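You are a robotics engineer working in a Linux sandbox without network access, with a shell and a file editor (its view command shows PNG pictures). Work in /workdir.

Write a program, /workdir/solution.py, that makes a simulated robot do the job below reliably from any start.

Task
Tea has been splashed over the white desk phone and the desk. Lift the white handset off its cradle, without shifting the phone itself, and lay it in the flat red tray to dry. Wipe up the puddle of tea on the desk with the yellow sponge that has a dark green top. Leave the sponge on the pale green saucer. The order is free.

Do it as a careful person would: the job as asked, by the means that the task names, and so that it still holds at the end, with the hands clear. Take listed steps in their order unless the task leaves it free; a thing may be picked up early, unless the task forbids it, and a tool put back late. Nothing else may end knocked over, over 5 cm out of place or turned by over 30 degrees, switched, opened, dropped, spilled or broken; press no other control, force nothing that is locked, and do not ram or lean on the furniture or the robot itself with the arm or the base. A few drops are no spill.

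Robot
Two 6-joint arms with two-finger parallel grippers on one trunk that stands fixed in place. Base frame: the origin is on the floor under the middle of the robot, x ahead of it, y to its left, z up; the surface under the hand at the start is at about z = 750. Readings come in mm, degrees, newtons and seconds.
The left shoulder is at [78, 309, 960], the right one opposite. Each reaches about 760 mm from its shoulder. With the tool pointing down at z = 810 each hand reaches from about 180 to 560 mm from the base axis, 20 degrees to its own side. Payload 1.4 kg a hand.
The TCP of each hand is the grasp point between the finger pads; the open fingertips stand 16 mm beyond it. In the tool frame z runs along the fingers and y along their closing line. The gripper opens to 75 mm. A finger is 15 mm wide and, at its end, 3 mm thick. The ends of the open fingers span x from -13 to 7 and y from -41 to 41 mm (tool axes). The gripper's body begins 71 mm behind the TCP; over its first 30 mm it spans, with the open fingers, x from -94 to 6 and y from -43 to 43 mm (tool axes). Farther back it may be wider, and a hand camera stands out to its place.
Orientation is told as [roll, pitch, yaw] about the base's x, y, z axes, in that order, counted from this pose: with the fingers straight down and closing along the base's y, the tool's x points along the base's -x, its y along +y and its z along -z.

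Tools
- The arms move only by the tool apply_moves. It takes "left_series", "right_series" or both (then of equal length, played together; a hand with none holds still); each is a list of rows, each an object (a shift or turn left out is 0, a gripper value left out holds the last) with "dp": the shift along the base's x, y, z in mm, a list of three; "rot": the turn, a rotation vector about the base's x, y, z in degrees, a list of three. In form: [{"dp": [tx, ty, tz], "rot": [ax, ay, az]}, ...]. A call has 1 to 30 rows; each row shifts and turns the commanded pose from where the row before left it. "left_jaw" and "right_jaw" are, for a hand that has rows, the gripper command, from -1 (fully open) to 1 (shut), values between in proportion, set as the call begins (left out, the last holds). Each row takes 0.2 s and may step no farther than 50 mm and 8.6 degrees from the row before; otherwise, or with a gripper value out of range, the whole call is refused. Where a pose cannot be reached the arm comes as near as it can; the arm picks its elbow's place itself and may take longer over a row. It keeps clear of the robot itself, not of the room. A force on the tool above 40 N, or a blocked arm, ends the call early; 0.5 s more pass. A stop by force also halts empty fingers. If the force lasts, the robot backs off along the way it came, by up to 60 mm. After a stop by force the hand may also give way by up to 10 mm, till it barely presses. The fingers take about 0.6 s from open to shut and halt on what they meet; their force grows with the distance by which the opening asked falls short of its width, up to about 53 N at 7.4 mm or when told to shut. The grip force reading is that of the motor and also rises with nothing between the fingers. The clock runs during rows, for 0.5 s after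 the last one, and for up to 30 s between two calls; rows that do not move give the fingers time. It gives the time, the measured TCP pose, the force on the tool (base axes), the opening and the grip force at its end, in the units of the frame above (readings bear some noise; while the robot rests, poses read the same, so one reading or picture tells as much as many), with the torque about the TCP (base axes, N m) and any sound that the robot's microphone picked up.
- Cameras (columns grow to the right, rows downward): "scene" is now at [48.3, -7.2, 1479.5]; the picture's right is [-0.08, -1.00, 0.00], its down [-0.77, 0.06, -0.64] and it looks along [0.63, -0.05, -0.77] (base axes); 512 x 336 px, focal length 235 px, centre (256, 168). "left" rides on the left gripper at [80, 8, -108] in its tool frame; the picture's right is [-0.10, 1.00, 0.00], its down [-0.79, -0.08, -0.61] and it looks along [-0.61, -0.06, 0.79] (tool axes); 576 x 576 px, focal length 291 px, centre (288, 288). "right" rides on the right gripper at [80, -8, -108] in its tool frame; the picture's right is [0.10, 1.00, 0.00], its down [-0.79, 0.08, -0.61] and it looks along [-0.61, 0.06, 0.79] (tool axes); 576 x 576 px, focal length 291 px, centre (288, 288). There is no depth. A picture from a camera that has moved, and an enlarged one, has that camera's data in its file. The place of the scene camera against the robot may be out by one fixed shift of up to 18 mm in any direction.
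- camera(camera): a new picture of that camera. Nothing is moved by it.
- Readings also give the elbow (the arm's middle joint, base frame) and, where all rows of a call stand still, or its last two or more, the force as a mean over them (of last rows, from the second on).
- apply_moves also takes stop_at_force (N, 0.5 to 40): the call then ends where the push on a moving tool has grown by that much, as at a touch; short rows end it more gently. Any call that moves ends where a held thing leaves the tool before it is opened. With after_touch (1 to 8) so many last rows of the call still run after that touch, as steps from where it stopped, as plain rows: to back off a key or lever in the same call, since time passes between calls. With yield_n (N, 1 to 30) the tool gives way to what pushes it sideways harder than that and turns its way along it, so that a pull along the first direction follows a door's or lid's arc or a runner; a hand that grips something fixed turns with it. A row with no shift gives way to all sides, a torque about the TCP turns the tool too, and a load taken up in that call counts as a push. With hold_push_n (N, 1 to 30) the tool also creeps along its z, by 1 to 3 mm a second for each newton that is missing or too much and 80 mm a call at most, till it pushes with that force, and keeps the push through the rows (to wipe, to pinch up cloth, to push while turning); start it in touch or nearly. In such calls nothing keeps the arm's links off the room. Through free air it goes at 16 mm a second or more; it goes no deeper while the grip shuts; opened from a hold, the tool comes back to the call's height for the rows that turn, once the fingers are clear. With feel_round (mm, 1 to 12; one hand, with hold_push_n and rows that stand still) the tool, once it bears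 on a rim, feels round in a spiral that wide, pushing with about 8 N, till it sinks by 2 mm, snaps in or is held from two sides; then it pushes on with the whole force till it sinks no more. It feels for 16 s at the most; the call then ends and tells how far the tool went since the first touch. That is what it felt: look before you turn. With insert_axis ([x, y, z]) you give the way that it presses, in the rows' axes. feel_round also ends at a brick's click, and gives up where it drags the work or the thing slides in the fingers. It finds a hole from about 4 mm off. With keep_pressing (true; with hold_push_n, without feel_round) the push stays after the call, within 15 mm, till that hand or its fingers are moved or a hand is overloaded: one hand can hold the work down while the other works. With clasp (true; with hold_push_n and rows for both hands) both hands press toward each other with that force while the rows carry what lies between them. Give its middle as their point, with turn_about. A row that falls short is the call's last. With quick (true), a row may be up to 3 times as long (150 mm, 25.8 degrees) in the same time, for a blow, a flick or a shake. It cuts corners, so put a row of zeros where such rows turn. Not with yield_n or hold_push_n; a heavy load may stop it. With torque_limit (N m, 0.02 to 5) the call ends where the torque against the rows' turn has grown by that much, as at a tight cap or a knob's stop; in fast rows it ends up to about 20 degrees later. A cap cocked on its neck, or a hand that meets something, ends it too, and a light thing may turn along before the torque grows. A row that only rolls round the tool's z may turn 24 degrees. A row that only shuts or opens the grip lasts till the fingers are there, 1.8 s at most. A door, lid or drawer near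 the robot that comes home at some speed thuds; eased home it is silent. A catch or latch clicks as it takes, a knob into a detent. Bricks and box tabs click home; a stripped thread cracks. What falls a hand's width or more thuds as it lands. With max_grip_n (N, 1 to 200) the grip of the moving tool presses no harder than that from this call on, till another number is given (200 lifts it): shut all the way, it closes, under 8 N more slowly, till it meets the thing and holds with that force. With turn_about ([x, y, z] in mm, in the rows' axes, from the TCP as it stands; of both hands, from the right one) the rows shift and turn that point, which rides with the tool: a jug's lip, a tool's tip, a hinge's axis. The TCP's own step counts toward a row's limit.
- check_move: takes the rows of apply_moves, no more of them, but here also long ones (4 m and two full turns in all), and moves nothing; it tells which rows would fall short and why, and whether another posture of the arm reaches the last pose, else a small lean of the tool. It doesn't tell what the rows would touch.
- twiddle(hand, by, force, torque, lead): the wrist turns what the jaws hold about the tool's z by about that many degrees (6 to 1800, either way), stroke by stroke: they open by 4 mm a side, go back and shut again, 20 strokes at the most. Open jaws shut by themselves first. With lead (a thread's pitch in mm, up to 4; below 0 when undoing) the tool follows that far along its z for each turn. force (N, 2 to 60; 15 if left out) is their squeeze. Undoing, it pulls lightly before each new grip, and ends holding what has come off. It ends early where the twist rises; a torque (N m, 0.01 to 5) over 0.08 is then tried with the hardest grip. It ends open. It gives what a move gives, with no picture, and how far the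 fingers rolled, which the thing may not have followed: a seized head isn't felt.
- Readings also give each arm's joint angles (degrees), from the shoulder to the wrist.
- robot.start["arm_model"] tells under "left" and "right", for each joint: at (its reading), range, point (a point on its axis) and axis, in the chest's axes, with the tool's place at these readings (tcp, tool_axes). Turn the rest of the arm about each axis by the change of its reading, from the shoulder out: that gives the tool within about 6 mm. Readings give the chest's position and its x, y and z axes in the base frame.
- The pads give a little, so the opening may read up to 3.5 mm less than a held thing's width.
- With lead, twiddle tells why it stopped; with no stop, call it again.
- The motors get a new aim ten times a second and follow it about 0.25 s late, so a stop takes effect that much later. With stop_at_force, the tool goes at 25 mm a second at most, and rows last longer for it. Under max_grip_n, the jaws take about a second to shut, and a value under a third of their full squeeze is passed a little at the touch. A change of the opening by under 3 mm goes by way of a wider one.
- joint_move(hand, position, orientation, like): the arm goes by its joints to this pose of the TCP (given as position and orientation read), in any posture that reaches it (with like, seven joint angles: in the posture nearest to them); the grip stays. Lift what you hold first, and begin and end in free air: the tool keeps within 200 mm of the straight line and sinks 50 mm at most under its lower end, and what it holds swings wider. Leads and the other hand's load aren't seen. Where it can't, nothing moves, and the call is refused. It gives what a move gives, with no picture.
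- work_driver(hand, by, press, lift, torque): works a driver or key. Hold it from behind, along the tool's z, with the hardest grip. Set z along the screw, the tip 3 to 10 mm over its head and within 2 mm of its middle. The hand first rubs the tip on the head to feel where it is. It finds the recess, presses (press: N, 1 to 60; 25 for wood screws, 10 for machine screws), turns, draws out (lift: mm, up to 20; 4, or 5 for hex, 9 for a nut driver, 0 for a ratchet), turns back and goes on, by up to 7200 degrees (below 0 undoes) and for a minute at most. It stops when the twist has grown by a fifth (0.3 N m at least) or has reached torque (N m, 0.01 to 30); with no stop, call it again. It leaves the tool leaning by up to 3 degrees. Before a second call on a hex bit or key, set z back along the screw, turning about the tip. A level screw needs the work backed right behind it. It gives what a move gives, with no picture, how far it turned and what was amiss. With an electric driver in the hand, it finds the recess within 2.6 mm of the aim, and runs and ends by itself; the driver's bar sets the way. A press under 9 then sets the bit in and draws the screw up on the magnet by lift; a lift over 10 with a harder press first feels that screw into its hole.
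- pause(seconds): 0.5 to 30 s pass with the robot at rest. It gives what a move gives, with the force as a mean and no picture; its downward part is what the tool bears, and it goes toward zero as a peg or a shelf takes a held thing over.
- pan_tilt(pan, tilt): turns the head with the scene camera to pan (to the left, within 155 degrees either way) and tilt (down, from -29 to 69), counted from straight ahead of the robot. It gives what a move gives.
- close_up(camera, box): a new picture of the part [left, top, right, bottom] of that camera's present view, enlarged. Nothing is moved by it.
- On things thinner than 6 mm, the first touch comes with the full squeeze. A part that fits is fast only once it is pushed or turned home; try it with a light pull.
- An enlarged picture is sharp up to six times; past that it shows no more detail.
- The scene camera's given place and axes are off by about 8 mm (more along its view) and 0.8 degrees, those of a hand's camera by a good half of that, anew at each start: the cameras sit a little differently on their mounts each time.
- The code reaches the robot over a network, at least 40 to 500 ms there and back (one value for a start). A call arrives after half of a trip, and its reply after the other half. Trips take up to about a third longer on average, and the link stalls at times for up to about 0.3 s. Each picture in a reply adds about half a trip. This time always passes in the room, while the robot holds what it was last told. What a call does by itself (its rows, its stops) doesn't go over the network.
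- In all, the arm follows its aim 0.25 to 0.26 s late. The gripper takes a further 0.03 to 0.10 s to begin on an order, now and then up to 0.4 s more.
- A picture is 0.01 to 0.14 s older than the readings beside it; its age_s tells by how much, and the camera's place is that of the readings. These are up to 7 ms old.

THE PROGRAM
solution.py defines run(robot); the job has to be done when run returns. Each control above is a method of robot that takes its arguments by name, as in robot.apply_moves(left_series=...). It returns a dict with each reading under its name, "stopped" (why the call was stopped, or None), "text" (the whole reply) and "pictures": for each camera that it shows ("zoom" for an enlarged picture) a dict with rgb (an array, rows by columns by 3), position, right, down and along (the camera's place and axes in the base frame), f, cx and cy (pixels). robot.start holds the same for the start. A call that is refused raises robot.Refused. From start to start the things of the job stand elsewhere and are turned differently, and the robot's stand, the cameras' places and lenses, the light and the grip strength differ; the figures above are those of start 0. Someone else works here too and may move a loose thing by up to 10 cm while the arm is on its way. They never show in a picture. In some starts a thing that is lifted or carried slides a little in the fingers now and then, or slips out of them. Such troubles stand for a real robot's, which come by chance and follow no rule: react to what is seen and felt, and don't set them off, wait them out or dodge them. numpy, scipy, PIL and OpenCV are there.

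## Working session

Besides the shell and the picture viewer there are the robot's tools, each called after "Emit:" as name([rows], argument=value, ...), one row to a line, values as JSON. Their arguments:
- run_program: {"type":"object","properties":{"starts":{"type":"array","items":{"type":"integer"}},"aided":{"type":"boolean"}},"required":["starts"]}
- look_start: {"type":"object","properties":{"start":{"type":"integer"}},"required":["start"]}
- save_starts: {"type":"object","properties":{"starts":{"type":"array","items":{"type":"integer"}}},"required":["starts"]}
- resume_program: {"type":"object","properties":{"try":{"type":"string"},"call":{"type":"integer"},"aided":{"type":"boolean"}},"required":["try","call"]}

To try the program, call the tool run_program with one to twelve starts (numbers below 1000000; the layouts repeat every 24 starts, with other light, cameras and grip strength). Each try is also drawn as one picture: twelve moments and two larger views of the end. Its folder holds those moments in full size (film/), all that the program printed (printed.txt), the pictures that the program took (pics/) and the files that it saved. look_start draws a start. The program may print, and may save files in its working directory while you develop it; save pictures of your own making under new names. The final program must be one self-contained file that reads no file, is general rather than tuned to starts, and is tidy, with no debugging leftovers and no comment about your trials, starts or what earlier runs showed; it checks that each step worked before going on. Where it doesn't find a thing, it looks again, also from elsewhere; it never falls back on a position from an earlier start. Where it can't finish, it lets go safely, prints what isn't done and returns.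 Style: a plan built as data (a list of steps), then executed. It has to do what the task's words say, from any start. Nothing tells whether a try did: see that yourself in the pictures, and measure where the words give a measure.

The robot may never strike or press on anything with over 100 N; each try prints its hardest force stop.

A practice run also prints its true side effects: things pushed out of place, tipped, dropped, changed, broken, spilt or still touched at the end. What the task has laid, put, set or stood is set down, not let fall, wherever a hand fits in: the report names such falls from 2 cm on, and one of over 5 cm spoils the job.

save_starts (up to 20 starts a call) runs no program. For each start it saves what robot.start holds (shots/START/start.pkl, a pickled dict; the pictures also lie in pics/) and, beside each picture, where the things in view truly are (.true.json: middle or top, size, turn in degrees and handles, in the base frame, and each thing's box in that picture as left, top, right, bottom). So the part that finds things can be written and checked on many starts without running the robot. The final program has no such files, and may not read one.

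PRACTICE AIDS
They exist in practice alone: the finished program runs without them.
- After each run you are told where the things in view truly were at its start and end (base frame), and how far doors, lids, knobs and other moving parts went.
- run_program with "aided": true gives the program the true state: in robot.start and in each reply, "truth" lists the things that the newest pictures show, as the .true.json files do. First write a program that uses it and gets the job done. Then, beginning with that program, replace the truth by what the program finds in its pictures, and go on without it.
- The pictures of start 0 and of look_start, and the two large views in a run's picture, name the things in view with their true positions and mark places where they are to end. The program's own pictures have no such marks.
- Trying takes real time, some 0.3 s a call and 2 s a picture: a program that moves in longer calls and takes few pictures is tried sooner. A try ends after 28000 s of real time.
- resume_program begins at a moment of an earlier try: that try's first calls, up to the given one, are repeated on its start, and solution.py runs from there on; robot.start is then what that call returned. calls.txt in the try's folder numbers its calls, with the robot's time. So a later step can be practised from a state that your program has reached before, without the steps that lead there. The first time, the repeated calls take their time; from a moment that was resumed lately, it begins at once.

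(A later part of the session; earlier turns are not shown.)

```bash
cd /workdir; ls; ls dev runs; wc -l dev/p*.py; cat dev/p1_see.py
```

```text
dev
pics
runs
shots
solution.py
start0
dev:
a.png
b.png
core.py
err.py
g_005_zoom.png
g_013_left.png
g_018_left.png
geo.py
k2.py
k3.py
k4.py
kin.py
lg.sh
m.py
mk.sh
p1_see.py
p2_desk.py
p3_hand.py
p4_job.py
sheet.py
sheet0.png
sheet1.png
shim.py
t1.py
t2.py
t3.py
t4.py
t5.py
t6.py
t7.py
tips.py
x1.py

runs:
003_start0
004_start0
005_start0
006_start1
006_start12
006_start15
006_start16
006_start2
006_start3
006_start5
006_start7
007_start0
008_start0
009_start0
010_start0
011_start0
  391 dev/p1_see.py
   75 dev/p2_desk.py
  165 dev/p3_hand.py
  398 dev/p4_job.py
 1029 total
"""Wipe up the tea, leave the sponge on the saucer and lay the handset in the tray.

The head camera surveys the desk; the hand cameras line up every grip and every
set-down. Neither arm reaches both the cradle and the tray, so the left hand lays
the handset on a free patch of the wiped desk and the right hand takes it on.
Lengths are in mm, angles in degrees, places in the base frame.
"""
from dataclasses import dataclass, replace
from typing import Callable

import cv2
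import numpy as np
from scipy import ndimage
from scipy.optimize import least_squares
from scipy.spatial.transform import Rotation

DESK_Z = 750.0
SAUCER_TOP, TRAY_BED = DESK_Z + 12.0, DESK_Z + 4.0
WORK_AREA = (170.0, 740.0, -580.0, 400.0)   # x from, x to, y from, y to
UP = np.array([0.0, 0.0, 1.0])


# ---------------------------------------------------------------- geometry

def turn(x=0.0, y=0.0, z=0.0):
    """The rotation matrix of a rotation vector."""
    return Rotation.from_rotvec([x, y, z], degrees=True).as_matrix()


def turn_between(start, end):
    """The rotation vector that takes one set of axes to another."""
    return Rotation.from_matrix(end @ start.T).as_rotvec(degrees=True)


def heading(yaw):
    return turn(z=yaw)[:, 0]


def nearest_yaw(yaw, wanted):
    """Of a line's two directions, the one nearer to the wanted one."""
    return wanted + (yaw - wanted + 90.0) % 180.0 - 90.0


def rounded_box(length, width, radius, bottom, top, shift=0.0, bevel=0.0):
    """Points whose convex hull is a box with rounded corners and bevelled edges."""
    angles = np.radians(np.arange(7.5, 360.0, 15.0))
    rim = np.c_[np.cos(angles), np.sin(angles)]
    corners = np.sign(rim) * [length / 2 - radius, width / 2 - radius] + [shift, 0.0]
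    levels = {(bottom, bevel), (bottom + bevel, 0.0), (top - bevel, 0.0), (top, bevel)}
    return np.vstack([np.c_[corners + (radius - inset) * rim, np.full(len(rim), z)]
                      for z, inset in sorted(levels)])


def box_distance(points, size, radius=0.0):
    """Signed distance of plane points from a rounded rectangle about the origin."""
    beyond = np.abs(points[..., :2]) - np.asarray(size) / 2 + radius
    return (np.linalg.norm(np.maximum(beyond, 0), axis=-1)
            + np.minimum(beyond.max(axis=-1), 0) - radius)


@dataclass(frozen=True)
class Spot:
    """Where a thing stands: the middle of its foot and the direction of its length."""
    place: np.ndarray
    yaw: float

    def to_base(self, local):
        return self.place + np.asarray(local, float) @ turn(z=self.yaw).T

    def to_local(self, points):
        return (np.asarray(points, float) - self.place) @ turn(z=self.yaw)


@dataclass(frozen=True, eq=False)
class Thing:
    """What a thing looks like: a colour, a footprint and the solids of that colour."""
    name: str
    colour: str
    size: tuple
    radius: float
    level: float
    solids: tuple


SPONGE = Thing("sponge", "green", (94.0, 64.0), 8.0, 29.0, (rounded_box(93, 63, 8, 26, 30),))
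SAUCER = Thing("saucer", "mint", (100.0, 100.0), 50.0, 12.0, (rounded_box(100, 100, 50, 11, 12),))
TRAY = Thing("tray", "red", (220.0, 120.0), 2.0, 8.0, (rounded_box(220, 120, 2, 1, 12),))
HANDSET = Thing("handset", "white", (164.0, 46.0), 8.0, 22.0,
                (rounded_box(142, 36, 7, 18, 36, bevel=4),
                 rounded_box(42, 46, 9, 0, 24, shift=61, bevel=5),
                 rounded_box(42, 46, 9, 0, 24, shift=-61, bevel=5)))

# The phone is told by its keypad. Its sloping face has x up the slope and y to the left.
FACE_SLOPE = 13.0
KEYPAD_HEIGHT = 40.0
KEYS = np.array([[19.4 * row, 21.0 * column, 0.0]
                 for row in (-1.5, -0.5, 0.5, 1.5) for column in (-1, 0, 1)])
KEY_SIZE = (14.5, 16.5)
DISPLAY_MIDDLE, DISPLAY_SIZE = (82.0, 0.0), (28.0, 80.0)
CRADLE = np.array([36.0, 92.0, 14.0])       # the handset's middle, from the keypad's
PHONE_MIDDLE, PHONE_SIZE = (34.0, 30.5, 0.0), (188.0, 184.0)


def face_frame(phone):
    """The keypad's middle and the axes of the phone's face."""
    return phone.place + KEYPAD_HEIGHT * UP, turn(z=phone.yaw) @ turn(y=-FACE_SLOPE)


# ---------------------------------------------------------------- pictures

@dataclass(frozen=True)
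class View:
    """A picture with its camera. `pivot` is the TCP if the camera rides on a hand."""
    rgb: np.ndarray
    place: np.ndarray
    axes: np.ndarray
    focal: float
    centre: np.ndarray
    pivot: np.ndarray = None

    @staticmethod
    def of(picture, shift=(0.0, 0.0, 0.0), pivot=None):
        axes = np.column_stack([picture["right"], picture["down"], picture["along"]])
        return View(np.asarray(picture["rgb"], np.float32), np.add(picture["position"], shift), axes,
                    picture["f"], np.array([picture["cx"], picture["cy"]]) - 0.5, pivot)

    def project(self, points):
        seen = (np.asarray(points, float) - self.place) @ self.axes
        return self.centre + self.focal * seen[..., :2] / np.maximum(seen[..., 2:], 1.0)

    def shows(self, pixels):
        return ((pixels > 2) & (pixels < np.array(self.rgb.shape[1::-1]) - 3)).all(axis=-1)

    def sample(self, image, points):
        """The image's values at a grid of points in space; zero outside the picture."""
        pixels = np.clip(self.project(points), -9, 9999).astype(np.float32)
        return cv2.remap(image.astype(np.float32), pixels[..., 0], pixels[..., 1], cv2.INTER_LINEAR)

    def corrected(self, tilt_x, tilt_y, rise):
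        """The view if the hand is truly tilted and raised by this much from its reading."""
        if self.pivot is None:
            return self
        tilt = turn(tilt_x, tilt_y)
        return replace(self, axes=tilt @ self.axes,
                       place=self.pivot + tilt @ (self.place - self.pivot) + rise * UP)


def level_grid(area, z, step):
    """Points on a level plane, indexed by x and then y."""
    x, y = np.meshgrid(np.arange(area[0], area[1], step), np.arange(area[2], area[3], step),
                       indexing="ij")
    return np.dstack([x, y, np.full_like(x, z)])


def area_round(place, reach):
    return (place[0] - reach, place[0] + reach, place[1] - reach, place[1] + reach)


def balanced(view):
    """The picture's channels, scaled so that the desk's wood has a standard colour."""
    rgb = cv2.GaussianBlur(view.rgb, (0, 0), 0.8) + 1.0
    red, green, blue = np.moveaxis(rgb, 2, 0)
    wood = ((blue < 0.85 * np.minimum(red, green)) & (blue > 0.35 * green)
            & (red < 1.4 * green) & (green < 1.2 * red) & (green > 60))
    if view.pivot is not None:
        wood[int(0.65 * len(wood)):] = False
    if wood.sum() > 500:
        rgb = rgb * np.array([200.0, 175.0, 115.0]) / np.median(rgb[wood], axis=0)
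    return np.moveaxis(rgb, 2, 0)


def widened(mask, pixels):
    return cv2.dilate(mask.astype(np.uint8), np.ones((2 * pixels + 1,) * 2, np.uint8)) > 0


def colour_masks(view):
    """The pixels of each thing's colour, and those that the black grippers hide."""
    red, green, blue = balanced(view)
    greenish = (green > 1.16 * red) & (green > 1.1 * blue)
    sponge = ndimage.binary_opening(greenish & (green > 1.6 * red) & (green > 20), iterations=2)
    black = (np.maximum(red, green) < 75) & (red < 1.5 * green) & (blue > 0.7 * red) & ~greenish
    hidden = widened(ndimage.binary_opening(black, iterations=3), 4)
    if view.pivot is not None:
        hidden[int(0.67 * len(hidden)):] = True
    pale = (blue > 0.8 * red) & (green > 70) & (green < 1.45 * red)
    return {"green": greenish & widened(sponge, 4),
            "red": (red > 1.65 * green) & (blue > 0.6 * green) & (red > 40),
            "mint": pale & (green > 1.0 * red) & (green > 0.9 * blue),
            "white": pale,
            "hidden": hidden}


def fit_spot(view, guess, misses, scales):
    """Fit a thing's spot, and a hand's own error, so that `misses` (pixels) vanish.

    The spot comes back as the arm must read to be there, with the misses left."""
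    def all_misses(values):
        spot = Spot(np.array([values[0], values[1], guess.place[2]]), values[2])
        return misses(view.corrected(*values[3:]), spot)

    def residuals(values, scale):
        miss = all_misses(values)
        softened = np.sign(miss) * scale * np.sqrt(np.log1p((miss / scale) ** 2))
        priors = np.r_[(values[2] - guess.yaw) / 30.0, values[3:] / [3.0, 3.0, 4.0]]
        return np.r_[softened * min(1.0, np.sqrt(40.0 / len(miss))), priors]

    values = np.array([guess.place[0], guess.place[1], guess.yaw, 0.0, 0.0, 0.0])
    for scale in scales:
        values = least_squares(residuals, values, args=(scale,), max_nfev=25, xtol=1e-5).x
    place = np.array([values[0], values[1], guess.place[2] - values[5]])
    return Spot(place, values[2]), all_misses(values)


def silhouette_distance(view, thing, spot, pixels):
    """Signed distance of pixels from the outline that the thing has at this spot."""
    distances = []
    for solid in thing.solids:
        corners = view.project(spot.to_base(solid))
        hull = corners[cv2.convexHull(corners.astype(np.float32), returnPoints=False)[:, 0]]
        sides = np.roll(hull, -1, axis=0) - hull
        normals = sides[:, ::-1] * [1, -1] / (np.linalg.norm(sides, axis=1, keepdims=True) + 1e-9)
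        distances.append((pixels @ normals.T - (hull * normals).sum(axis=1)).max(axis=1))
    return np.min(distances, axis=0)


def match_footprint(evidence, grid, thing):
    """Where the footprint best covers +1 and is ringed by -1, and how well what shows agrees."""
    def summed(image, kernel):
        return cv2.filter2D(image, -1, kernel.astype(np.float32), borderType=cv2.BORDER_CONSTANT)

    step = grid[1, 0, 0] - grid[0, 0, 0]
    half = step * np.ceil((np.hypot(*thing.size) / 2 + 24) / step)
    offsets = level_grid((-half, half + 1, -half, half + 1), 0.0, step)
    best = (-np.inf,)
    for yaw in np.arange(0.0, 180.0, 180.0 if thing is SAUCER else 7.5):
        distance = box_distance(offsets @ turn(z=yaw), thing.size, thing.radius)
        inside, ring = distance < 0, (distance > 6) & (distance < 24)
        kernels = [inside / inside.sum(), -1.0 * ring / ring.sum()]
        score = summed(evidence, sum(kernels))
        cell = np.unravel_index(score.argmax(), score.shape)
        if score[cell] > best[0]:
            best = (score[cell], cell, yaw, kernels)
    _, cell, yaw, kernels = best
    agreement = min(summed(evidence, kernel)[cell] / max(summed(np.abs(evidence), np.abs(kernel))[cell], 0.2)
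                    for kernel in kernels)
    return Spot(grid[cell] - thing.level * UP, yaw), agreement


def find_thing(view, thing, area=WORK_AREA, foot=DESK_Z, screens=(), before=None):
    """The spot of a thing that stands at height `foot` in the area, or None.

    `screens` are the corner points of solids that may hide a part of it. What had
    the thing's colour in the view `before` is taken to be something else."""
    masks = colour_masks(view)
    mask, hidden = masks[thing.colour], masks["hidden"].astype(np.uint8)
    for screen in screens:
        cv2.fillConvexPoly(hidden, cv2.convexHull(np.clip(view.project(screen), -9999, 9999).astype(np.int32)), 1)
    hidden = hidden > 0
    grid = level_grid(area, foot + thing.level, 4.0)
    evidence = view.sample(np.where(hidden, 0, 2.0 * mask - 1), grid)
    if before is not None:
        evidence[before.sample(widened(colour_masks(before)[thing.colour], 2), grid) > 0] = 0.0
    guess, score = match_footprint(evidence, grid, thing)
    if score < 0.3:
        return None

    contours, _ = cv2.findContours(mask.astype(np.uint8), cv2.RETR_EXTERNAL, cv2.CHAIN_APPROX_NONE)
    outline = np.vstack([c[:, 0] for c in contours])
    outline = outline[view.shows(outline) & ~hidden[outline[:, 1], outline[:, 0]]]
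    per_mm = view.focal / ((guess.place - view.place) @ view.axes[:, 2])
    outline = outline[np.abs(silhouette_distance(view, thing, guess, outline)) < 18 * per_mm]
    if len(outline) < 40:
        return None
    outline = outline[::len(outline) // 300 + 1]
    spot, misses = fit_spot(view, guess, lambda v, s: silhouette_distance(v, thing, s, outline) + 0.5,
                            scales=(4 * per_mm, 1.5))
    return spot if np.mean(np.abs(misses) < 1.5 + 1.5 * per_mm) > 0.5 else None


def key_pattern(view, phone, area):
    """The phone's face, seen square on at 1 mm a pixel: how dark each point is for its white."""
    origin, axes = face_frame(phone)
    grid = level_grid(area, 0.0, 1.0)
    face = view.sample(view.rgb.min(axis=2), origin + grid @ axes.T)
    face = cv2.morphologyEx(cv2.GaussianBlur(face, (0, 0), 0.6), cv2.MORPH_OPEN, np.ones((3, 3)))
    white = cv2.morphologyEx(face, cv2.MORPH_CLOSE, np.ones((21, 21)))
    return grid, np.clip((white - face) / (white + 20.0), 0.0, 0.3)


def key_template(area):
    grid = level_grid(area, 0.0, 1.0)[..., :2]
    keys = np.min([box_distance(grid - key[:2], KEY_SIZE) for key in KEYS], axis=0) < 0
    return cv2.GaussianBlur(keys.astype(np.float32), (0, 0), 1.0)


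def match_keypad(view, around, reach, yaws):
    """The phone's spot and score where the keypad's pattern fits best near a place."""
    template = key_template((-55, 56, -47, 48))
    best = (-1.0, None)
    for yaw in yaws:
        phone = Spot(around, yaw)
        grid, dark = key_pattern(view, phone, (-reach - 55, reach + 56, -reach - 47, reach + 48))
        scores = cv2.matchTemplate(dark + 1e-3 * (np.indices(dark.shape).sum(axis=0) % 2).astype(np.float32),
                                   template, cv2.TM_CCOEFF_NORMED)
        row, column = np.unravel_index(scores.argmax(), scores.shape)
        if scores[row, column] > best[0]:
            origin, axes = face_frame(phone)
            ray = origin + axes @ grid[row + 55, column + 47] - view.place
            keypad = view.place + ray * (origin[2] - view.place[2]) / ray[2]
            best = (scores[row, column], Spot(keypad - KEYPAD_HEIGHT * UP, yaw))
    return best[1], best[0]


def fit_keys(view, phone):
    """Refine the phone's spot from the middles of the single keys; None if too few show."""
    origin, axes = face_frame(phone)
    grid, dark = key_pattern(view, phone, (-55, 56, -47, 48))
    single = (box_distance(level_grid((-10, 11, -11, 12), 0.0, 1.0), KEY_SIZE) < 0).astype(np.float32)
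    scores = cv2.matchTemplate(np.pad(dark, ((10, 10), (11, 11))), cv2.GaussianBlur(single, (0, 0), 1.0),
                               cv2.TM_CCOEFF_NORMED)
    keys, pixels = [], []
    for key in KEYS:
        near = np.abs(grid - key).max(axis=2) < 6
        peak = scores[near].max()
        corners = view.project(origin + (key + rounded_box(*KEY_SIZE, 1.0, 0.0, 0.0) * 1.3) @ axes.T)
        if peak > 0.4 and view.shows(corners).all():
            weights = np.maximum(scores[near] - 0.8 * peak, 0)
            keys.append(key)
            pixels.append(view.project(origin + axes @ np.average(grid[near], axis=0, weights=weights)))
    if len(keys) < 8:
        return None

    def misses(seen, spot):
        middle, face = face_frame(spot)
        return 2.0 * (seen.project(middle + np.array(keys) @ face.T) - pixels).ravel()

    return fit_spot(view, phone, misses, scales=(8.0, 2.0))[0]


def display_darkness(view, phone):
    origin, axes = face_frame(phone)
    grid = level_grid((50, 114, -52, 53), 0.0, 2.0)
    face = view.sample(view.rgb.min(axis=2), origin + grid @ axes.T)
    distance = box_distance(grid[..., :2] - DISPLAY_MIDDLE, DISPLAY_SIZE)
    return np.percentile(face[distance > 5], 25) - face[distance < 0].mean()


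def find_phone(view, near=None):
    """The phone's spot (under its keypad, facing up the slope), or None."""
    if near is None:
        grid = level_grid(WORK_AREA, DESK_Z + KEYPAD_HEIGHT, 2.0)
        white = view.sample(colour_masks(view)["white"], grid)
        face = view.sample(view.rgb.min(axis=2), grid)
        around = cv2.morphologyEx(face, cv2.MORPH_CLOSE, np.ones((11, 11)))
        speckled = cv2.blur(np.clip(1 - face / (around + 1), 0, 0.25), (33, 33)) * cv2.blur(white, (45, 45)) ** 3
        middle = grid[np.unravel_index(speckled.argmax(), speckled.shape)] - KEYPAD_HEIGHT * UP
        phone, _ = match_keypad(view, middle, 90, np.arange(-180.0, 180.0, 6.0))
        flipped = Spot(phone.place, phone.yaw + 180.0)
        near = max(phone, flipped, key=lambda spot: display_darkness(view, spot))
        near = Spot(near.place, (near.yaw + 180.0) % 360.0 - 180.0)
    foot = np.r_[near.place[:2], DESK_Z]
    phone, _ = match_keypad(view, foot, 120, near.yaw + np.arange(-24.0, 25.0, 4.0))
    phone, score = match_keypad(view, phone.place, 12, phone.yaw + np.arange(-4.0, 5.0, 2.0))
    return fit_keys(view, phone) if score > 0.5 else None


def find_fingertip(view, guess, outward):
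    """The pixel of an open finger's tip, dark against the desk; None if it is unclear."""
    zoom, (x, y) = 4, np.round(guess).astype(int)
    window = cv2.resize(view.rgb[y - 30:y + 60, x - 40:x + 40].max(axis=2), None, fx=zoom, fy=zoom,
                        interpolation=cv2.INTER_CUBIC)
    seed = (85 * zoom, (40 + 20 * outward) * zoom)
    dark, bright = window[seed], np.median(window[:18 * zoom])
    labels, _ = ndimage.label(window < dark + 0.4 * (bright - dark))
    if bright < 1.8 * dark or not labels[seed]:
        return None
    rows, columns = np.nonzero(labels == labels[seed])
    tip = columns[rows < rows.min() + 4 * zoom]
    if rows.min() == 0 or np.ptp(tip) > 11 * zoom:
        return None
    return np.array([x - 40, y - 30]) + (np.array([tip.mean(), rows.min()]) + 0.5) / zoom - 0.5


def camera_shift(view, fingertips):
    """How far a hand camera truly sits from its given place, judged by the fingertips."""
    pixels = [find_fingertip(view, guess, outward)
              for guess, outward in zip(view.project(fingertips), (-1, 1))]
    if any(pixel is None for pixel in pixels):
        return None
    fit = least_squares(lambda shift: (view.project(fingertips - shift) - pixels).ravel(), np.zeros(3))
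    return fit.x if np.abs(fit.fun).max() < 2.0 and np.linalg.norm(fit.x) < 20.0 else None
```

```bash
cd /workdir; cat dev/p2_desk.py dev/p3_hand.py
```

```text
def wetness(view, area):
    """How much darker and browner than the wood along its grain each desk point is.

    Gives the grid, that measure, and where bare wood shows."""
    grid = level_grid((area[0], area[1], area[2] - 120, area[3] + 120), DESK_Z, 2.0)
    red, green, blue = balanced(view)
    masks = colour_masks(view)
    covered = masks["hidden"] | widened(masks["green"] | masks["red"], 3) | (green < 70) | (blue > 0.9 * red)
    bare = view.sample(~covered, grid) > 0.99
    changes = []
    for channel in (red, blue):
        light = np.log(view.sample(channel, grid) + 5.0)
        rows = [np.median(row[ok]) if ok.any() else 0.0 for row, ok in zip(light, bare)]
        light = np.where(bare, light, np.array(rows)[:, None])
        grain = np.array([ndimage.median_filter(row, 131, mode="reflect") for row in light])
        changes.append(grain - light)
    wet = np.minimum(changes[1], 2.2 * (changes[1] - changes[0]))
    inner = np.s_[:, 60:-60]
    return grid[inner], np.clip(wet, 0.0, 0.5)[inner], bare[inner]


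def wet_patches(view, area):
    """Each sharp-edged wet patch on the bare desk, as an array of its points."""
    grid, wet, bare = wetness(view, area)
    labels, count = ndimage.label(ndimage.binary_opening(wet > 0.17, np.ones((2, 2))))
    patches = []
    for label in range(1, count + 1):
        patch = ndimage.binary_fill_holes(labels == label)
        rim = widened(patch, 3) & ~widened(patch, 1)
        edge = patch & widened(~patch, 2)
        if bare[rim].mean() > 0.7 and np.median(wet[edge]) - np.median(wet[rim]) > 0.14:
            patches.append(grid[patch])
    return patches


def find_puddle(view, phone):
    """The points of the largest wet patch round about the phone, or None."""
    patches = wet_patches(view, area_round(phone.place, 340.0))
    return max((patch for patch in patches if len(patch) > 300 and np.std(patch[:, :2], axis=0).min() > 10),
               key=len, default=None)


def puddle_shift(view, puddle):
    """How far from its supposed points a hand sees the puddle's edge; None if it is unclear."""
    def edges(image):
        return np.clip(cv2.GaussianBlur(image, (0, 0), 0.8) - cv2.GaussianBlur(image, (0, 0), 3.0), -0.1, 0.1)

    low, high = puddle.min(axis=0) - 14, puddle.max(axis=0) + 14
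    shape = np.histogram2d(puddle[:, 0], puddle[:, 1], [np.arange(low[k] - 1, high[k], 2.0) for k in (0, 1)])[0]
    template = edges(0.4 * shape.astype(np.float32))
    grid = level_grid((low[0] - 44, high[0] + 44, low[1] - 44, high[1] + 44), DESK_Z, 2.0)
    scores = np.array([
        cv2.matchTemplate(edges(-np.log(view.corrected(0, 0, rise).sample(view.rgb[..., 2], grid) + 5.0)),
                          template, cv2.TM_CCOEFF_NORMED) for rise in np.arange(-16.0, 17.0, 4.0)])
    cell = np.unravel_index(scores.argmax(), scores.shape)
    return np.r_[2.0 * np.array(cell[1:]) - 44, 0.0] if scores[cell] > 0.35 else None


def tea_left(view, puddle):
    """The points in and round the puddle's place that are still wet, or hidden from view."""
    masks = colour_masks(view)
    hidden = view.sample(masks["hidden"] | masks["green"], puddle[None])[0] > 0.5
    patches = [patch for patch in wet_patches(view, area_round(puddle.mean(axis=0), 90.0)) if len(patch) > 5]
    return np.vstack([puddle[hidden], *patches])


def saucer_offset(view, sponge):
    """How far off the saucer's middle a sponge lies, judged by the rim that shows round it."""
    grid = level_grid(area_round(sponge.place, 110.0), SAUCER_TOP, 1.5)
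    mint = ndimage.binary_opening(view.sample(colour_masks(view)["mint"], grid) > 0.5, iterations=2)
    if mint.sum() < 150:
        return np.inf
    return np.percentile(np.linalg.norm((grid[mint] - sponge.place)[:, :2], axis=1), 98) - SAUCER.radius


# ---------------------------------------------------------------- the hands

OPEN_GAP = 75.0
FINGERS_DOWN = np.diag([-1.0, 1.0, -1.0])
OPEN_FINGERTIPS = np.array([[4.5, -39.3, 16.0], [4.5, 39.3, 16.0]])   # in the tool's axes
STILL = {"dp": [0.0, 0.0, 0.0]}
SHOULDERS = {"left": np.array([60.0, 300.0]), "right": np.array([60.0, -300.0])}


class Trouble(Exception):
    """Something did not go as planned; the step may be tried afresh."""


@dataclass(frozen=True)
class Pose:
    """A place of the TCP, the hand's heading, its lean along that and its roll about it."""
    place: np.ndarray
    yaw: float
    lean: float
    roll: float = 0.0

    @staticmethod
    def of(numbers):
        return Pose(np.array(numbers[:3], float), *numbers[3:])

    @property
    def numbers(self):
        return np.r_[self.place, self.yaw, self.lean, self.roll]

    @property
    def axes(self):
        return turn(z=self.yaw) @ turn(x=self.roll) @ turn(y=-self.lean) @ FINGERS_DOWN

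    def shifted(self, shift):
        return replace(self, place=self.place + shift)

    def at_height(self, z):
        return replace(self, place=np.r_[self.place[:2], z])


def rows_through(poses, step):
    """The rows of apply_moves that lead from the first pose through the others."""
    rows = []
    for start, end in zip(poses, poses[1:]):
        change = end.numbers - start.numbers
        count = int(max(np.linalg.norm(change[:3]) / step, np.abs(change[3:]).sum() / 7.0)) + 1
        way = [Pose.of(numbers) for numbers in np.linspace(start.numbers, end.numbers, count + 1)]
        rows += [{"dp": (b.place - a.place).tolist(), "rot": turn_between(a.axes, b.axes).tolist()}
                 for a, b in zip(way, way[1:])]
    return rows


class Hand:
    """One arm: where it is, where it was last sent, what it sees and how it grips its load."""

    def __init__(self, robot, side):
        self.robot, self.side = robot, side
        self.note(robot.start)
        self.aim = self.pose
        self.trail = np.zeros(6)
        self.grip = None
        self.mount_shifts = []
        self.brightest = np.zeros(1, np.float32)
        self.view_of(robot.start["pictures"][side])

    def note(self, reply):
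        turned = Rotation.from_euler("xyz", reply[f"{self.side}_orientation"], degrees=True)
        yaw, roll, pitch = turned.as_euler("ZXY", degrees=True)
        self.pose = Pose(np.array(reply[f"{self.side}_position"], float), yaw, -pitch, roll)
        self.gap = reply[f"{self.side}_finger_gap"]

    def bearing(self, place):
        """The heading in which the arm reaches out to a place."""
        x, y = place[:2] - SHOULDERS[self.side]
        return np.degrees(np.arctan2(y, x))

    def reaches(self, pose):
        row = {"dp": (pose.place - self.aim.place).tolist(), "rot": turn_between(self.aim.axes, pose.axes).tolist()}
        return "fall short" not in self.robot.check_move(**{f"{self.side}_series": [row]})["text"]

    def play(self, rows, **options):
        """Run rows; gives the reason if they were stopped."""
        for first in range(0, len(rows), 30):
            reply = self.robot.apply_moves(**{f"{self.side}_series": rows[first:first + 30]}, **options)
            self.note(reply)
            if reply["stopped"] or "out of reach" in reply["text"]:
                self.aim = self.pose
                return reply["stopped"] or "out of reach"
        return None

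    def check_load(self):
        grip = self.grip
        if grip and not grip.gaps[0] < self.gap < grip.gaps[1]:
            self.grip = None
            raise Trouble(f"the {self.side} hand does not hold the {grip.thing.name} (gap {self.gap} mm)")

    def move(self, *poses, step=None, slack=30.0):
        """Send the hand through the poses. It has to arrive, and still hold its load."""
        rows = rows_through([self.aim, *poses], step or (20.0 if self.grip else 35.0))
        self.aim = poses[-1]
        stopped = self.play(rows)
        if stopped and self.grip:
            self.play([STILL] * 4)
        self.check_load()
        if stopped:
            raise Trouble(f"the {self.side} hand was stopped: {stopped}")
        if np.linalg.norm(self.pose.place - self.aim.place) > slack:
            raise Trouble(f"the {self.side} hand fell short of its aim")

    def sink_to(self, pose):
        """Go on down to a pose; gives the height by which the hand stays above it.

        The soft joints trail alike in every descent, so that is allowed for."""
        self.move(Pose.of(pose.numbers + self.trail), step=7.0)
        return self.pose.place[2] - pose.place[2]

    def hover_at(self, pose):
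        """Come down onto a pose in free air, and learn how the joints trail there."""
        self.move(Pose.of(pose.numbers + self.trail).shifted(22.0 * UP))
        self.sink_to(pose)
        self.trail = self.aim.numbers - self.pose.numbers

    def lift(self, height):
        """Rise until the hand reads that much higher."""
        goal = self.pose.place[2] + height
        for _ in range(3):
            if self.pose.place[2] < goal - 3.0:
                self.move(self.aim.shifted((goal - self.pose.place[2] + 5.0) * UP), step=8.0)

    def open(self, gap=OPEN_GAP):
        self.grip = None
        self.play([STILL], **{f"{self.side}_jaw": 1.0 - 2.0 * gap / OPEN_GAP})

    def let_go(self):
        """Whatever has happened: lower a load until it is borne, open and rise, without giving up."""
        for _ in range(12 if self.grip else 0):
            self.aim = self.aim.shifted(-10.0 * UP)
            if self.play([{"dp": [0.0, 0.0, -5.0]}] * 2) or self.pose.place[2] - self.aim.place[2] > 14.0:
                break
        self.open()
        if self.pose.place[2] < 880.0:
            self.aim = self.aim.shifted(60.0 * UP)
            self.play([{"dp": [0.0, 0.0, 10.0]}] * 6)

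    def shut(self, grip):
        self.play([STILL] * 3, max_grip_n=grip.force, **{f"{self.side}_jaw": 1.0})
        self.grip = grip
        self.check_load()

    def view_of(self, picture):
        """The hand camera's view. Open fingertips in it tell how the camera truly sits."""
        place, axes = self.pose.place, self.pose.axes
        if self.gap > OPEN_GAP - 0.7 and len(self.mount_shifts) < 5:
            view = View.of(picture)
            self.brightest = np.maximum(self.brightest, view.rgb)
            shift = camera_shift(replace(view, rgb=self.brightest), place + OPEN_FINGERTIPS @ axes.T)
            if shift is not None:
                self.mount_shifts.append(shift @ axes)
        shift = np.median(self.mount_shifts[-3:], axis=0) if self.mount_shifts else np.zeros(3)
        return View.of(picture, axes @ shift, place)

    def look(self):
        return self.view_of(self.robot.camera(camera=self.side)["pictures"][self.side])
```

```bash
cd /workdir; cat dev/p4_job.py; cat dev/shim.py; cat dev/mk.sh dev/lg.sh
```

```text
# ---------------------------------------------------------------- picking and placing

@dataclass(frozen=True)
class Grip:
    """How a thing is taken: the TCP in the axes of its spot, the hand's lean, the squeeze,
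    the finger gaps that mean it is held, and the height from which the hand goes down."""
    thing: Thing
    at: tuple
    lean: float
    force: float
    gaps: tuple
    hover: float
    roll: float = 0.0

    def pose(self, spot, height=0.0):
        return Pose(spot.to_base(self.at) + height * UP, spot.yaw, self.lean, self.roll)

    def held_at(self, pose):
        """The spot of the thing when the hand has this pose."""
        return Spot(pose.place - turn(z=pose.yaw) @ self.at, pose.yaw)


SPONGE_GRIP = Grip(SPONGE, (-3.0, 0.0, 26.0), 28.0, 11.0, (18.0, 62.0), 32.0)
HANDSET_GRIP = Grip(HANDSET, (-4.0, 0.0, 30.0), 25.0, 30.0, (26.0, 50.0), 38.0)
# In the cradle the handset is placed by the phone's spot, and gripped high, above the side rails.
CRADLE_GRIP = Grip(HANDSET, tuple(KEYPAD_HEIGHT * UP + turn(y=-FACE_SLOPE) @ (CRADLE + [-4.0, 0.0, 19.0])),
                   28.0, 30.0, (26.0, 42.0), 38.0)
LEVELLED_GRIP = replace(CRADLE_GRIP, at=(-4.0, 0.0, 35.0), lean=CRADLE_GRIP.lean - FACE_SLOPE)
CARRY_HEIGHT = 30.0
LANE_WIDTH = 30.0


def facing(hand, spot):
    """The spot, read in the direction that suits the hand."""
    return Spot(spot.place, nearest_yaw(spot.yaw, hand.bearing(spot.place) + (10.0 if hand.side == "right" else -10.0)))


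def reaching_grip(hand, grip, spot):
    """The grip, rolled toward the shoulder as little as lets the hand work at the spot; or None."""
    bearing = hand.bearing(spot.place)
    for roll in np.sign(bearing - spot.yaw) * np.arange(0.0, 25.0, 4.0):
        rolled = replace(grip, roll=roll)
        if hand.reaches(rolled.pose(spot, 60.0).shifted(12.0 * heading(bearing))):
            return rolled
    return None


def screen_of(thing, spot):
    """The corners of a box that is sure to contain the thing."""
    top = max(solid[:, 2].max() for solid in thing.solids)
    return spot.to_base(rounded_box(thing.size[0] + 10.0, thing.size[1] + 10.0, 10.0, -3.0, top + 4.0))


def clearance(spot, size, footprints):
    """The least distance from a footprint to the others, each a spot and a size."""
    points = spot.to_base(np.dstack(np.meshgrid(*[np.linspace(-side / 2, side / 2, 13) for side in size], 0.0)))
    return min((box_distance(other.to_local(points), extent).min() for other, extent in footprints), default=np.inf)


def finder(hand, thing):
    """A function that finds the thing in the hand's view near where it was, facing the same way."""
    def find(view, last):
        screens = [screen_of(hand.grip.thing, hand.grip.held_at(hand.pose))] if hand.grip else []
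        spot = find_thing(view, thing, area_round(last.place, 200.0), screens=screens)
        return spot and Spot(spot.place, last.yaw if thing is SAUCER else nearest_yaw(spot.yaw, last.yaw))
    return find


def line_up(hand, grip, spot, offset, find, tolerance):
    """Hover at an offset from a spot, measuring it anew until the hand is within the tolerance
    (along, across, up, yaw) of its pose there. Gives the spot as last measured."""
    for _ in range(6):
        hand.hover_at(grip.pose(spot).shifted(offset))
        spot = find(hand.look(), spot)
        if spot is None:
            raise Trouble(f"the {hand.side} hand does not see what it was sent to")
        wanted = grip.pose(spot).shifted(offset)
        miss = np.abs(np.r_[(wanted.place - hand.pose.place) @ turn(z=wanted.yaw), wanted.yaw - hand.pose.yaw])
        if np.all(miss < tolerance):
            return spot
    if np.any(miss > 2.5 * np.array(tolerance)):
        raise Trouble(f"the {hand.side} hand does not come to rest in line")
    return spot


def pick(hand, grip, spot, find):
    """Line up from afar and from near, go down round the thing, take hold and lift it."""
    afar = 90.0 * UP - 40.0 * heading(hand.bearing(spot.place))
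    spot = line_up(hand, grip, spot, afar, find, (25.0, 25.0, 20.0, 10.0))
    spot = line_up(hand, grip, spot, grip.hover * UP, find, (5.0, 1.8, 6.0, 2.5))
    if hand.sink_to(grip.pose(spot)) > 6.0:
        raise Trouble(f"the fingers met something above the {grip.thing.name}")
    hand.shut(grip)
    hand.lift(CARRY_HEIGHT - 4.0)
    return spot


def set_down(hand, pose):
    """Lower the load to about this pose until it is borne, let go of it and rise clear."""
    for depth in (4.0, 9.0, 14.0, 19.0):
        if hand.sink_to(pose.shifted(-depth * UP)) > 1.5:
            break
    hand.open(min(hand.gap + 35.0, OPEN_GAP))
    hand.lift(40.0)
    hand.open()


# ---------------------------------------------------------------- what the robot knows

PARKED = {"left": Pose(np.array([230.0, 420.0, 1010.0]), 20.0, 0.0),
          "right": Pose(np.array([230.0, -420.0, 1010.0]), -20.0, 0.0)}
HEAD_POSES = ((-6.0, 58.0), (-22.0, 52.0), (12.0, 52.0))
HANDOVER = np.array([-170.0, -120.0, 0.0])      # from the phone's spot: within both arms' reach


class Job:
    """The robot and what it has last seen of the desk."""

    def __init__(self, robot):
        self.robot = robot
        self.left, self.right = Hand(robot, "left"), Hand(robot, "right")
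        self.head_pose, self.head_shift = None, np.zeros(3)
        self.first_view = self.phone = self.puddle = None
        self.tea = np.empty((0, 3))
        self.spots = {}
        self.cradle_rise = 0.0

    def park(self, hand):
        parked = PARKED[hand.side]
        if np.linalg.norm(hand.pose.place - parked.place) > 30.0:
            bearing = hand.bearing(hand.pose.place)
            hand.move(Pose(np.r_[SHOULDERS[hand.side], 1000.0] + 230.0 * heading(bearing), bearing, 8.0), parked)

    def overview(self, area, head_pose=HEAD_POSES[0]):
        """An enlarged picture of a part of the desk, with the empty hands out of the way."""
        for hand in (self.left, self.right):
            if not hand.grip:
                self.park(hand)
        if head_pose != self.head_pose:
            self.robot.pan_tilt(pan=head_pose[0], tilt=head_pose[1])
            self.head_pose = head_pose
        view = View.of(self.robot.camera(camera="scene")["pictures"]["scene"], self.head_shift)
        corners = view.project([[x, y, z] for x in area[:2] for y in area[2:] for z in (DESK_Z, DESK_Z + 50.0)])
        box = np.clip(np.r_[corners.min(axis=0), corners.max(axis=0)], 0, view.rgb.shape[1::-1] * 2)
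        zoom = self.robot.close_up(camera="scene", box=[int(edge) for edge in box])["pictures"]["zoom"]
        return View.of(zoom, self.head_shift)

    def take_stock(self, *wanted):
        """Find the things on the desk afresh; look in other directions for wanted ones that are missing."""
        self.spots = {}
        for head_pose in HEAD_POSES:
            view = self.overview(WORK_AREA, head_pose)
            self.phone = find_phone(view, self.phone) or self.phone
            for thing in (SPONGE, SAUCER, TRAY, HANDSET):
                self.spots[thing] = self.spots.get(thing) or find_thing(
                    view, thing, before=self.first_view if thing is HANDSET else None)
            if all(self.spots[thing] for thing in wanted):
                return

    def spot_of(self, thing):
        if not self.spots.get(thing):
            raise Trouble(f"the {thing.name} is not to be seen")
        return self.spots[thing]

    def footprints(self, but):
        """The footprints of the phone and of the other things on the desk."""
        return [(Spot(self.phone.to_base(PHONE_MIDDLE), self.phone.yaw), PHONE_SIZE)] + [
            (spot, thing.size) for thing, spot in self.spots.items() if spot and thing is not but]

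    def put_aside(self, hand):
        """Lay the hand's load on a free, dry patch of the desk, if it can where both hands reach."""
        grip, footprints = hand.grip, self.footprints(but=hand.grip.thing)
        if len(self.tea):
            footprints.append((Spot(self.tea.mean(axis=0), 0.0), np.ptp(self.tea, axis=0)[:2]))
        offsets = sorted(level_grid((-30.0, 21.0, -160.0, 161.0), 0.0, 10.0).reshape(-1, 3), key=np.linalg.norm)
        spots = [Spot(self.phone.to_base(HANDOVER + offset), self.phone.yaw) for offset in offsets]
        spot = max(spots, key=lambda spot: min(clearance(spot, grip.thing.size, footprints), 35.0))
        spot = Spot(np.r_[spot.place[:2], DESK_Z], spot.yaw)
        hand.move(grip.pose(spot, CARRY_HEIGHT))
        hand.hover_at(grip.pose(spot, 15.0))
        set_down(hand, grip.pose(spot))

    def recover(self):
        """After trouble: lay down what is held, open the hands and raise them."""
        for hand in (self.left, self.right):
            try:
                if hand.grip:
                    hand.lift(10.0)
                    self.put_aside(hand)
            except Trouble as trouble:
                print(f"Trouble in laying the load aside: {trouble}")
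            hand.let_go()


# ---------------------------------------------------------------- the steps

def survey(job):
    """Find the phone and the puddle, and bring the head's view into line with the right arm."""
    for head_pose in HEAD_POSES:
        view = job.overview(WORK_AREA, head_pose)
        job.phone = find_phone(view)
        puddle = job.phone and find_puddle(view, job.phone)
        if puddle is not None:
            break
    else:
        raise Trouble("the phone with its puddle is not to be seen")
    hand, middle = job.right, puddle.mean(axis=0)
    yaw = hand.bearing(middle)
    for height, lean in ((65.0, 22.0), (90.0, 26.0), (60.0, 30.0)):
        hand.move(Pose(middle + height * UP - 15.0 * heading(yaw), yaw, lean))
        shift = puddle_shift(hand.look(), puddle)
        if shift is not None:
            job.head_shift = shift
            job.first_view = replace(view, place=view.place + shift)
            job.puddle = job.tea = puddle + shift
            return
    raise Trouble("the hand camera does not show the puddle")


def is_surveyed(job):
    return job.puddle is not None


def take(job, hand, grip):
    """Pick a thing up from where the head has seen it."""
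    spot = facing(hand, job.spot_of(grip.thing))
    rolled = reaching_grip(hand, grip, spot)
    if rolled is None:
        raise Trouble(f"the {hand.side} hand does not reach the {grip.thing.name}")
    pick(hand, rolled, spot, finder(hand, grip.thing))
    hand.grip = grip


def take_sponge(job):
    hand = job.right
    if not hand.grip:
        job.take_stock(SPONGE, SAUCER)
        take(job, hand, SPONGE_GRIP)


def strokes_over(tea, yaw, footprints):
    """The sponge's first and last spot for each of the strokes, side by side, that cover the tea.

    Every stroke pulls toward the arm, and begins where the sponge is clear of other things."""
    frame = Spot(np.r_[tea.mean(axis=0)[:2], DESK_Z], yaw)
    along, across, _ = frame.to_local(tea).T
    lanes = int(np.ptp(across) / LANE_WIDTH) + 1
    strokes = []
    for side in (across.min() + across.max()) / 2 + LANE_WIDTH * (np.arange(lanes) - (lanes - 1) / 2):
        reached = along[np.abs(across - side) < LANE_WIDTH]
        if len(reached):
            spots = [Spot(frame.to_base([ahead, side, 0.0]), yaw)
                     for ahead in np.arange(reached.max() - 5.0, reached.min() - 40.0, -2.0)]
            spots = [spot for spot in spots if clearance(spot, SPONGE.size, footprints) > 20.0]
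            strokes += [(spots[0], spots[-1])] if spots else []
    return strokes


def wipe(job):
    take_sponge(job)
    hand = job.right
    for first, last in strokes_over(job.tea, hand.bearing(job.tea.mean(axis=0)), job.footprints(but=SPONGE)):
        hand.hover_at(SPONGE_GRIP.pose(first, 18.0))
        hand.sink_to(SPONGE_GRIP.pose(first, -3.0))
        hand.move(hand.aim.shifted(last.place - first.place), step=10.0, slack=60.0)
        hand.move(replace(hand.aim, place=hand.pose.place + CARRY_HEIGHT * UP))


def is_dry(job):
    hand, middle = job.right, job.puddle.mean(axis=0)
    if hand.grip:
        hand.move(SPONGE_GRIP.pose(Spot(middle + [-20.0, -230.0, 0.0], 20.0), CARRY_HEIGHT + 5.0))
    job.tea = tea_left(job.overview(area_round(middle, 160.0)), job.puddle)
    return len(job.tea) == 0


def rest_sponge(job):
    take_sponge(job)
    hand, saucer = job.right, job.spot_of(SAUCER)
    saucer = Spot(saucer.place, max(hand.bearing(saucer.place), 0.0))
    top = SAUCER_TOP - DESK_Z
    saucer = line_up(hand, SPONGE_GRIP, saucer, (top + CARRY_HEIGHT) * UP, finder(hand, SAUCER), (6.0, 5.0, 10.0, 10.0))
    set_down(hand, SPONGE_GRIP.pose(saucer, top))
    job.spots[SPONGE] = saucer


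def is_sponge_on_saucer(job):
    if job.right.grip or not job.spots.get(SPONGE):
        return False
    area = area_round(job.spots[SPONGE].place, 150.0)
    view = job.overview(area)
    sponge = find_thing(view, SPONGE, area, SAUCER_TOP)
    return sponge is not None and saucer_offset(view, sponge) < 14.0


def lift_from_cradle(job):
    """Lift the handset, then draw it back off the phone, keeping away from the keys."""
    def find(view, last):
        phone = find_phone(view, last)
        return phone and Spot(phone.place + job.cradle_rise * UP, phone.yaw)

    hand = job.left
    try:
        phone = pick(hand, CRADLE_GRIP, job.phone, find)
    except Trouble:
        if CRADLE_GRIP.gaps[1] < hand.gap < OPEN_GAP - 5.0:     # the fingers have met the rails
            job.cradle_rise += 5.0
        raise
    hand.move(replace(hand.aim, lean=LEVELLED_GRIP.lean).shifted(-195.0 * heading(phone.yaw) - 15.0 * UP))
    hand.grip = LEVELLED_GRIP
    hand.move(hand.aim.at_height(DESK_Z + CARRY_HEIGHT + LEVELLED_GRIP.at[2]))


def hand_over(job):
    """The left hand lays the handset where the right hand can take it."""
    hand = job.left
    hand.move(Pose(np.array([300.0, CRADLE_GRIP.pose(job.phone).place[1], 960.0]), job.phone.yaw, 10.0))
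    if job.spots[HANDSET]:
        take(job, hand, HANDSET_GRIP)
    else:
        lift_from_cradle(job)
    job.put_aside(hand)


def is_handset_in_reach(job):
    job.take_stock(TRAY)
    spot = job.spots[HANDSET]
    return bool(spot and reaching_grip(job.right, HANDSET_GRIP, facing(job.right, spot)))


def lay_handset(job):
    if not is_handset_in_reach(job):
        hand_over(job)
        job.take_stock(TRAY, HANDSET)
    hand = job.right
    tray = facing(hand, job.spot_of(TRAY))
    take(job, hand, HANDSET_GRIP)
    grip = reaching_grip(hand, HANDSET_GRIP, tray)
    if grip is None:
        raise Trouble("the right hand does not reach the tray")
    bed = TRAY_BED - DESK_Z
    hand.move(grip.pose(tray, bed + CARRY_HEIGHT))
    tray = line_up(hand, grip, tray, (bed + CARRY_HEIGHT) * UP, finder(hand, TRAY), (6.0, 6.0, 10.0, 4.0))
    set_down(hand, grip.pose(tray, bed))
    job.spots[TRAY] = tray


def is_handset_in_tray(job):
    area = area_round(job.spot_of(TRAY).place, 180.0)
    view = job.overview(area)
    handset = find_thing(view, HANDSET, area, TRAY_BED, before=job.first_view)
    tray = handset and find_thing(view, TRAY, area, screens=[screen_of(HANDSET, handset)])
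    if not tray:
        return False
    corners = handset.to_base(rounded_box(*HANDSET.size, HANDSET.radius, 0.0, 0.0))
    return box_distance(tray.to_local(corners), TRAY.size).max() < -7.0


# ---------------------------------------------------------------- the plan

@dataclass(frozen=True)
class Step:
    goal: str
    act: Callable
    is_done: Callable
    tries: int


PLAN = [
    Step("find the phone and the puddle", survey, is_surveyed, 2),
    Step("wipe up the tea", wipe, is_dry, 5),
    Step("leave the sponge on the saucer", rest_sponge, is_sponge_on_saucer, 4),
    Step("lift the handset off its cradle", hand_over, is_handset_in_reach, 4),
    Step("lay the handset in the tray", lay_handset, is_handset_in_tray, 4),
]


def carry_out(job, step):
    """Act until the step's check holds; tells whether it came to that."""
    for tries_left in range(step.tries, -1, -1):
        try:
            if step.is_done(job):
                return True
            if tries_left:
                step.act(job)
        except (Trouble, job.robot.Refused) as trouble:
            print(f"Trouble in trying to {step.goal}: {trouble}")
            job.recover()
    return False


def run(robot):
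    job = Job(robot)
    for step in PLAN:
        if not carry_out(job, step):
            print("Not done:", step.goal)


# ---- development shim
import pickle as _pickle, time as _time
np.set_printoptions(precision=1, suppress=True, linewidth=200)
_LOG = open("log.txt", "w")
_TRUTH = {}


def say(*a):
    print(*a, file=_LOG, flush=True)


def _tr(r):
    out = []
    for t in r.get("truth") or []:
        n = t["name"]
        if n in ("sponge", "saucer", "void card tray", "cordless phone handset", "desk phone five key") or "spill" in n or "tea" in n:
            _TRUTH[n] = t
            out.append(f"{n.split()[-1]}={t.get('centre')}" + (f" y{t['yaw']} t{t.get('tilt')}" if "yaw" in t and n != "saucer" else "") + (f" top{t['top_z']}" if "top_z" in t else ""))
    return " ".join(out)


class _Spy:
    def __init__(self, robot):
        self._r = robot
        self.start = robot.start
        self.Refused = robot.Refused
        self.n = 0
        _tr(robot.start)

    def __getattr__(self, name):
        f = getattr(self._r, name)

        def call(**kw):
            self.n += 1
            try:
                r = f(**kw)
            except Exception as e:
                say(self.n, name, "REFUSED", e)
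                raise
            short = {k: (f"{len(v)}r {np.sum([x.get('dp', [0, 0, 0]) for x in v], axis=0)}" if k.endswith("series") else v) for k, v in kw.items()}
            line = f"{self.n} {name} " + " ".join(f"{k}={v}" for k, v in short.items())
            for h in ("left", "right"):
                if h + "_series" in kw and h + "_position" in r:
                    e = Rotation.from_euler("xyz", r[h + "_orientation"], degrees=True).as_euler("ZXY", degrees=True)
                    line += f" -> t{r['time']} {np.array(r[h + '_position'])} {np.array([e[0], -e[2], e[1]])} F{r[h + '_contact_force']} gap{r[h + '_finger_gap']} f{r[h + '_finger_force']}"
            if r.get("stopped"):
                line += " STOP " + str(r["stopped"])
            extra = [l for l in r.get("text", "").splitlines() if not l.startswith(("time", "left_", "right_", "chest", "head", "right joints", "left joints")) and l.strip()]
            if name in ("apply_moves", "check_move") and extra:
                line += " TEXT " + " | ".join(extra)[:400]
            if name in ("camera", "close_up"):
                line += " " + _tr(r)
            say(line)
            return r
        return call


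def _traced(name):
    f = globals()[name]

    def g(*a, **k):
        r = f(*a, **k)
        tag = " ".join(x.name for x in a if isinstance(x, Thing))
        say("     ", name, tag, (r.place, round(r.yaw, 1)) if isinstance(r, Spot) else (f"{len(r)} pts {r.mean(0)}" if isinstance(r, np.ndarray) and r.ndim == 2 and len(r) else r))
        return r
    globals()[name] = g


for _n in ("find_thing", "find_phone", "find_puddle", "puddle_shift", "saucer_offset", "tea_left"):
    if _n in globals():
        _traced(_n)
_run = run
_co = carry_out


def carry_out(job, step):
    say("=====", step.goal)
    r = _co(job, step)
    say("===== result", r)
    return r


_print = print


def print(*a, **k):
    if "file" not in k:
        _print("!!!!!", *a, file=_LOG, flush=True)
    _print(*a, **k)


def run(robot):
    _run(_Spy(robot))
#!/bin/bash
# usage: mk.sh parts... ; builds solution.py with the shim
cd /workdir; cat dev/p1_see.py dev/p2_desk.py dev/p3_hand.py "$@" dev/shim.py > solution.py; python3 -c "import ast;ast.parse(open('solution.py').read())"
#!/bin/bash
# usage: lg.sh run [from to]; compact log
grep -v "camera=scene *handset\|camera=scene *sponge" runs/$1*/log.txt | sed -e 's/apply_moves //; s/_series//; s/camera camera=/cam /; s/  */ /g; s/\[ /[/g; s/np.float64//g; s/array//g; s/\.0\b//g; s/ key=[^]]*]//; s/ -> t[0-9.]*//; s/\. / /g; s/\.\]/]/g' | if [ -z "$T" ]; then sed -E 's/ (handset|saucer|tray|sponge)=\[.*//; s/ F\[[^]]*\]//'; else cat; fi | sed -n "${2:-1},${3:-9999}p" | cut -c1-${W:-200}
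```

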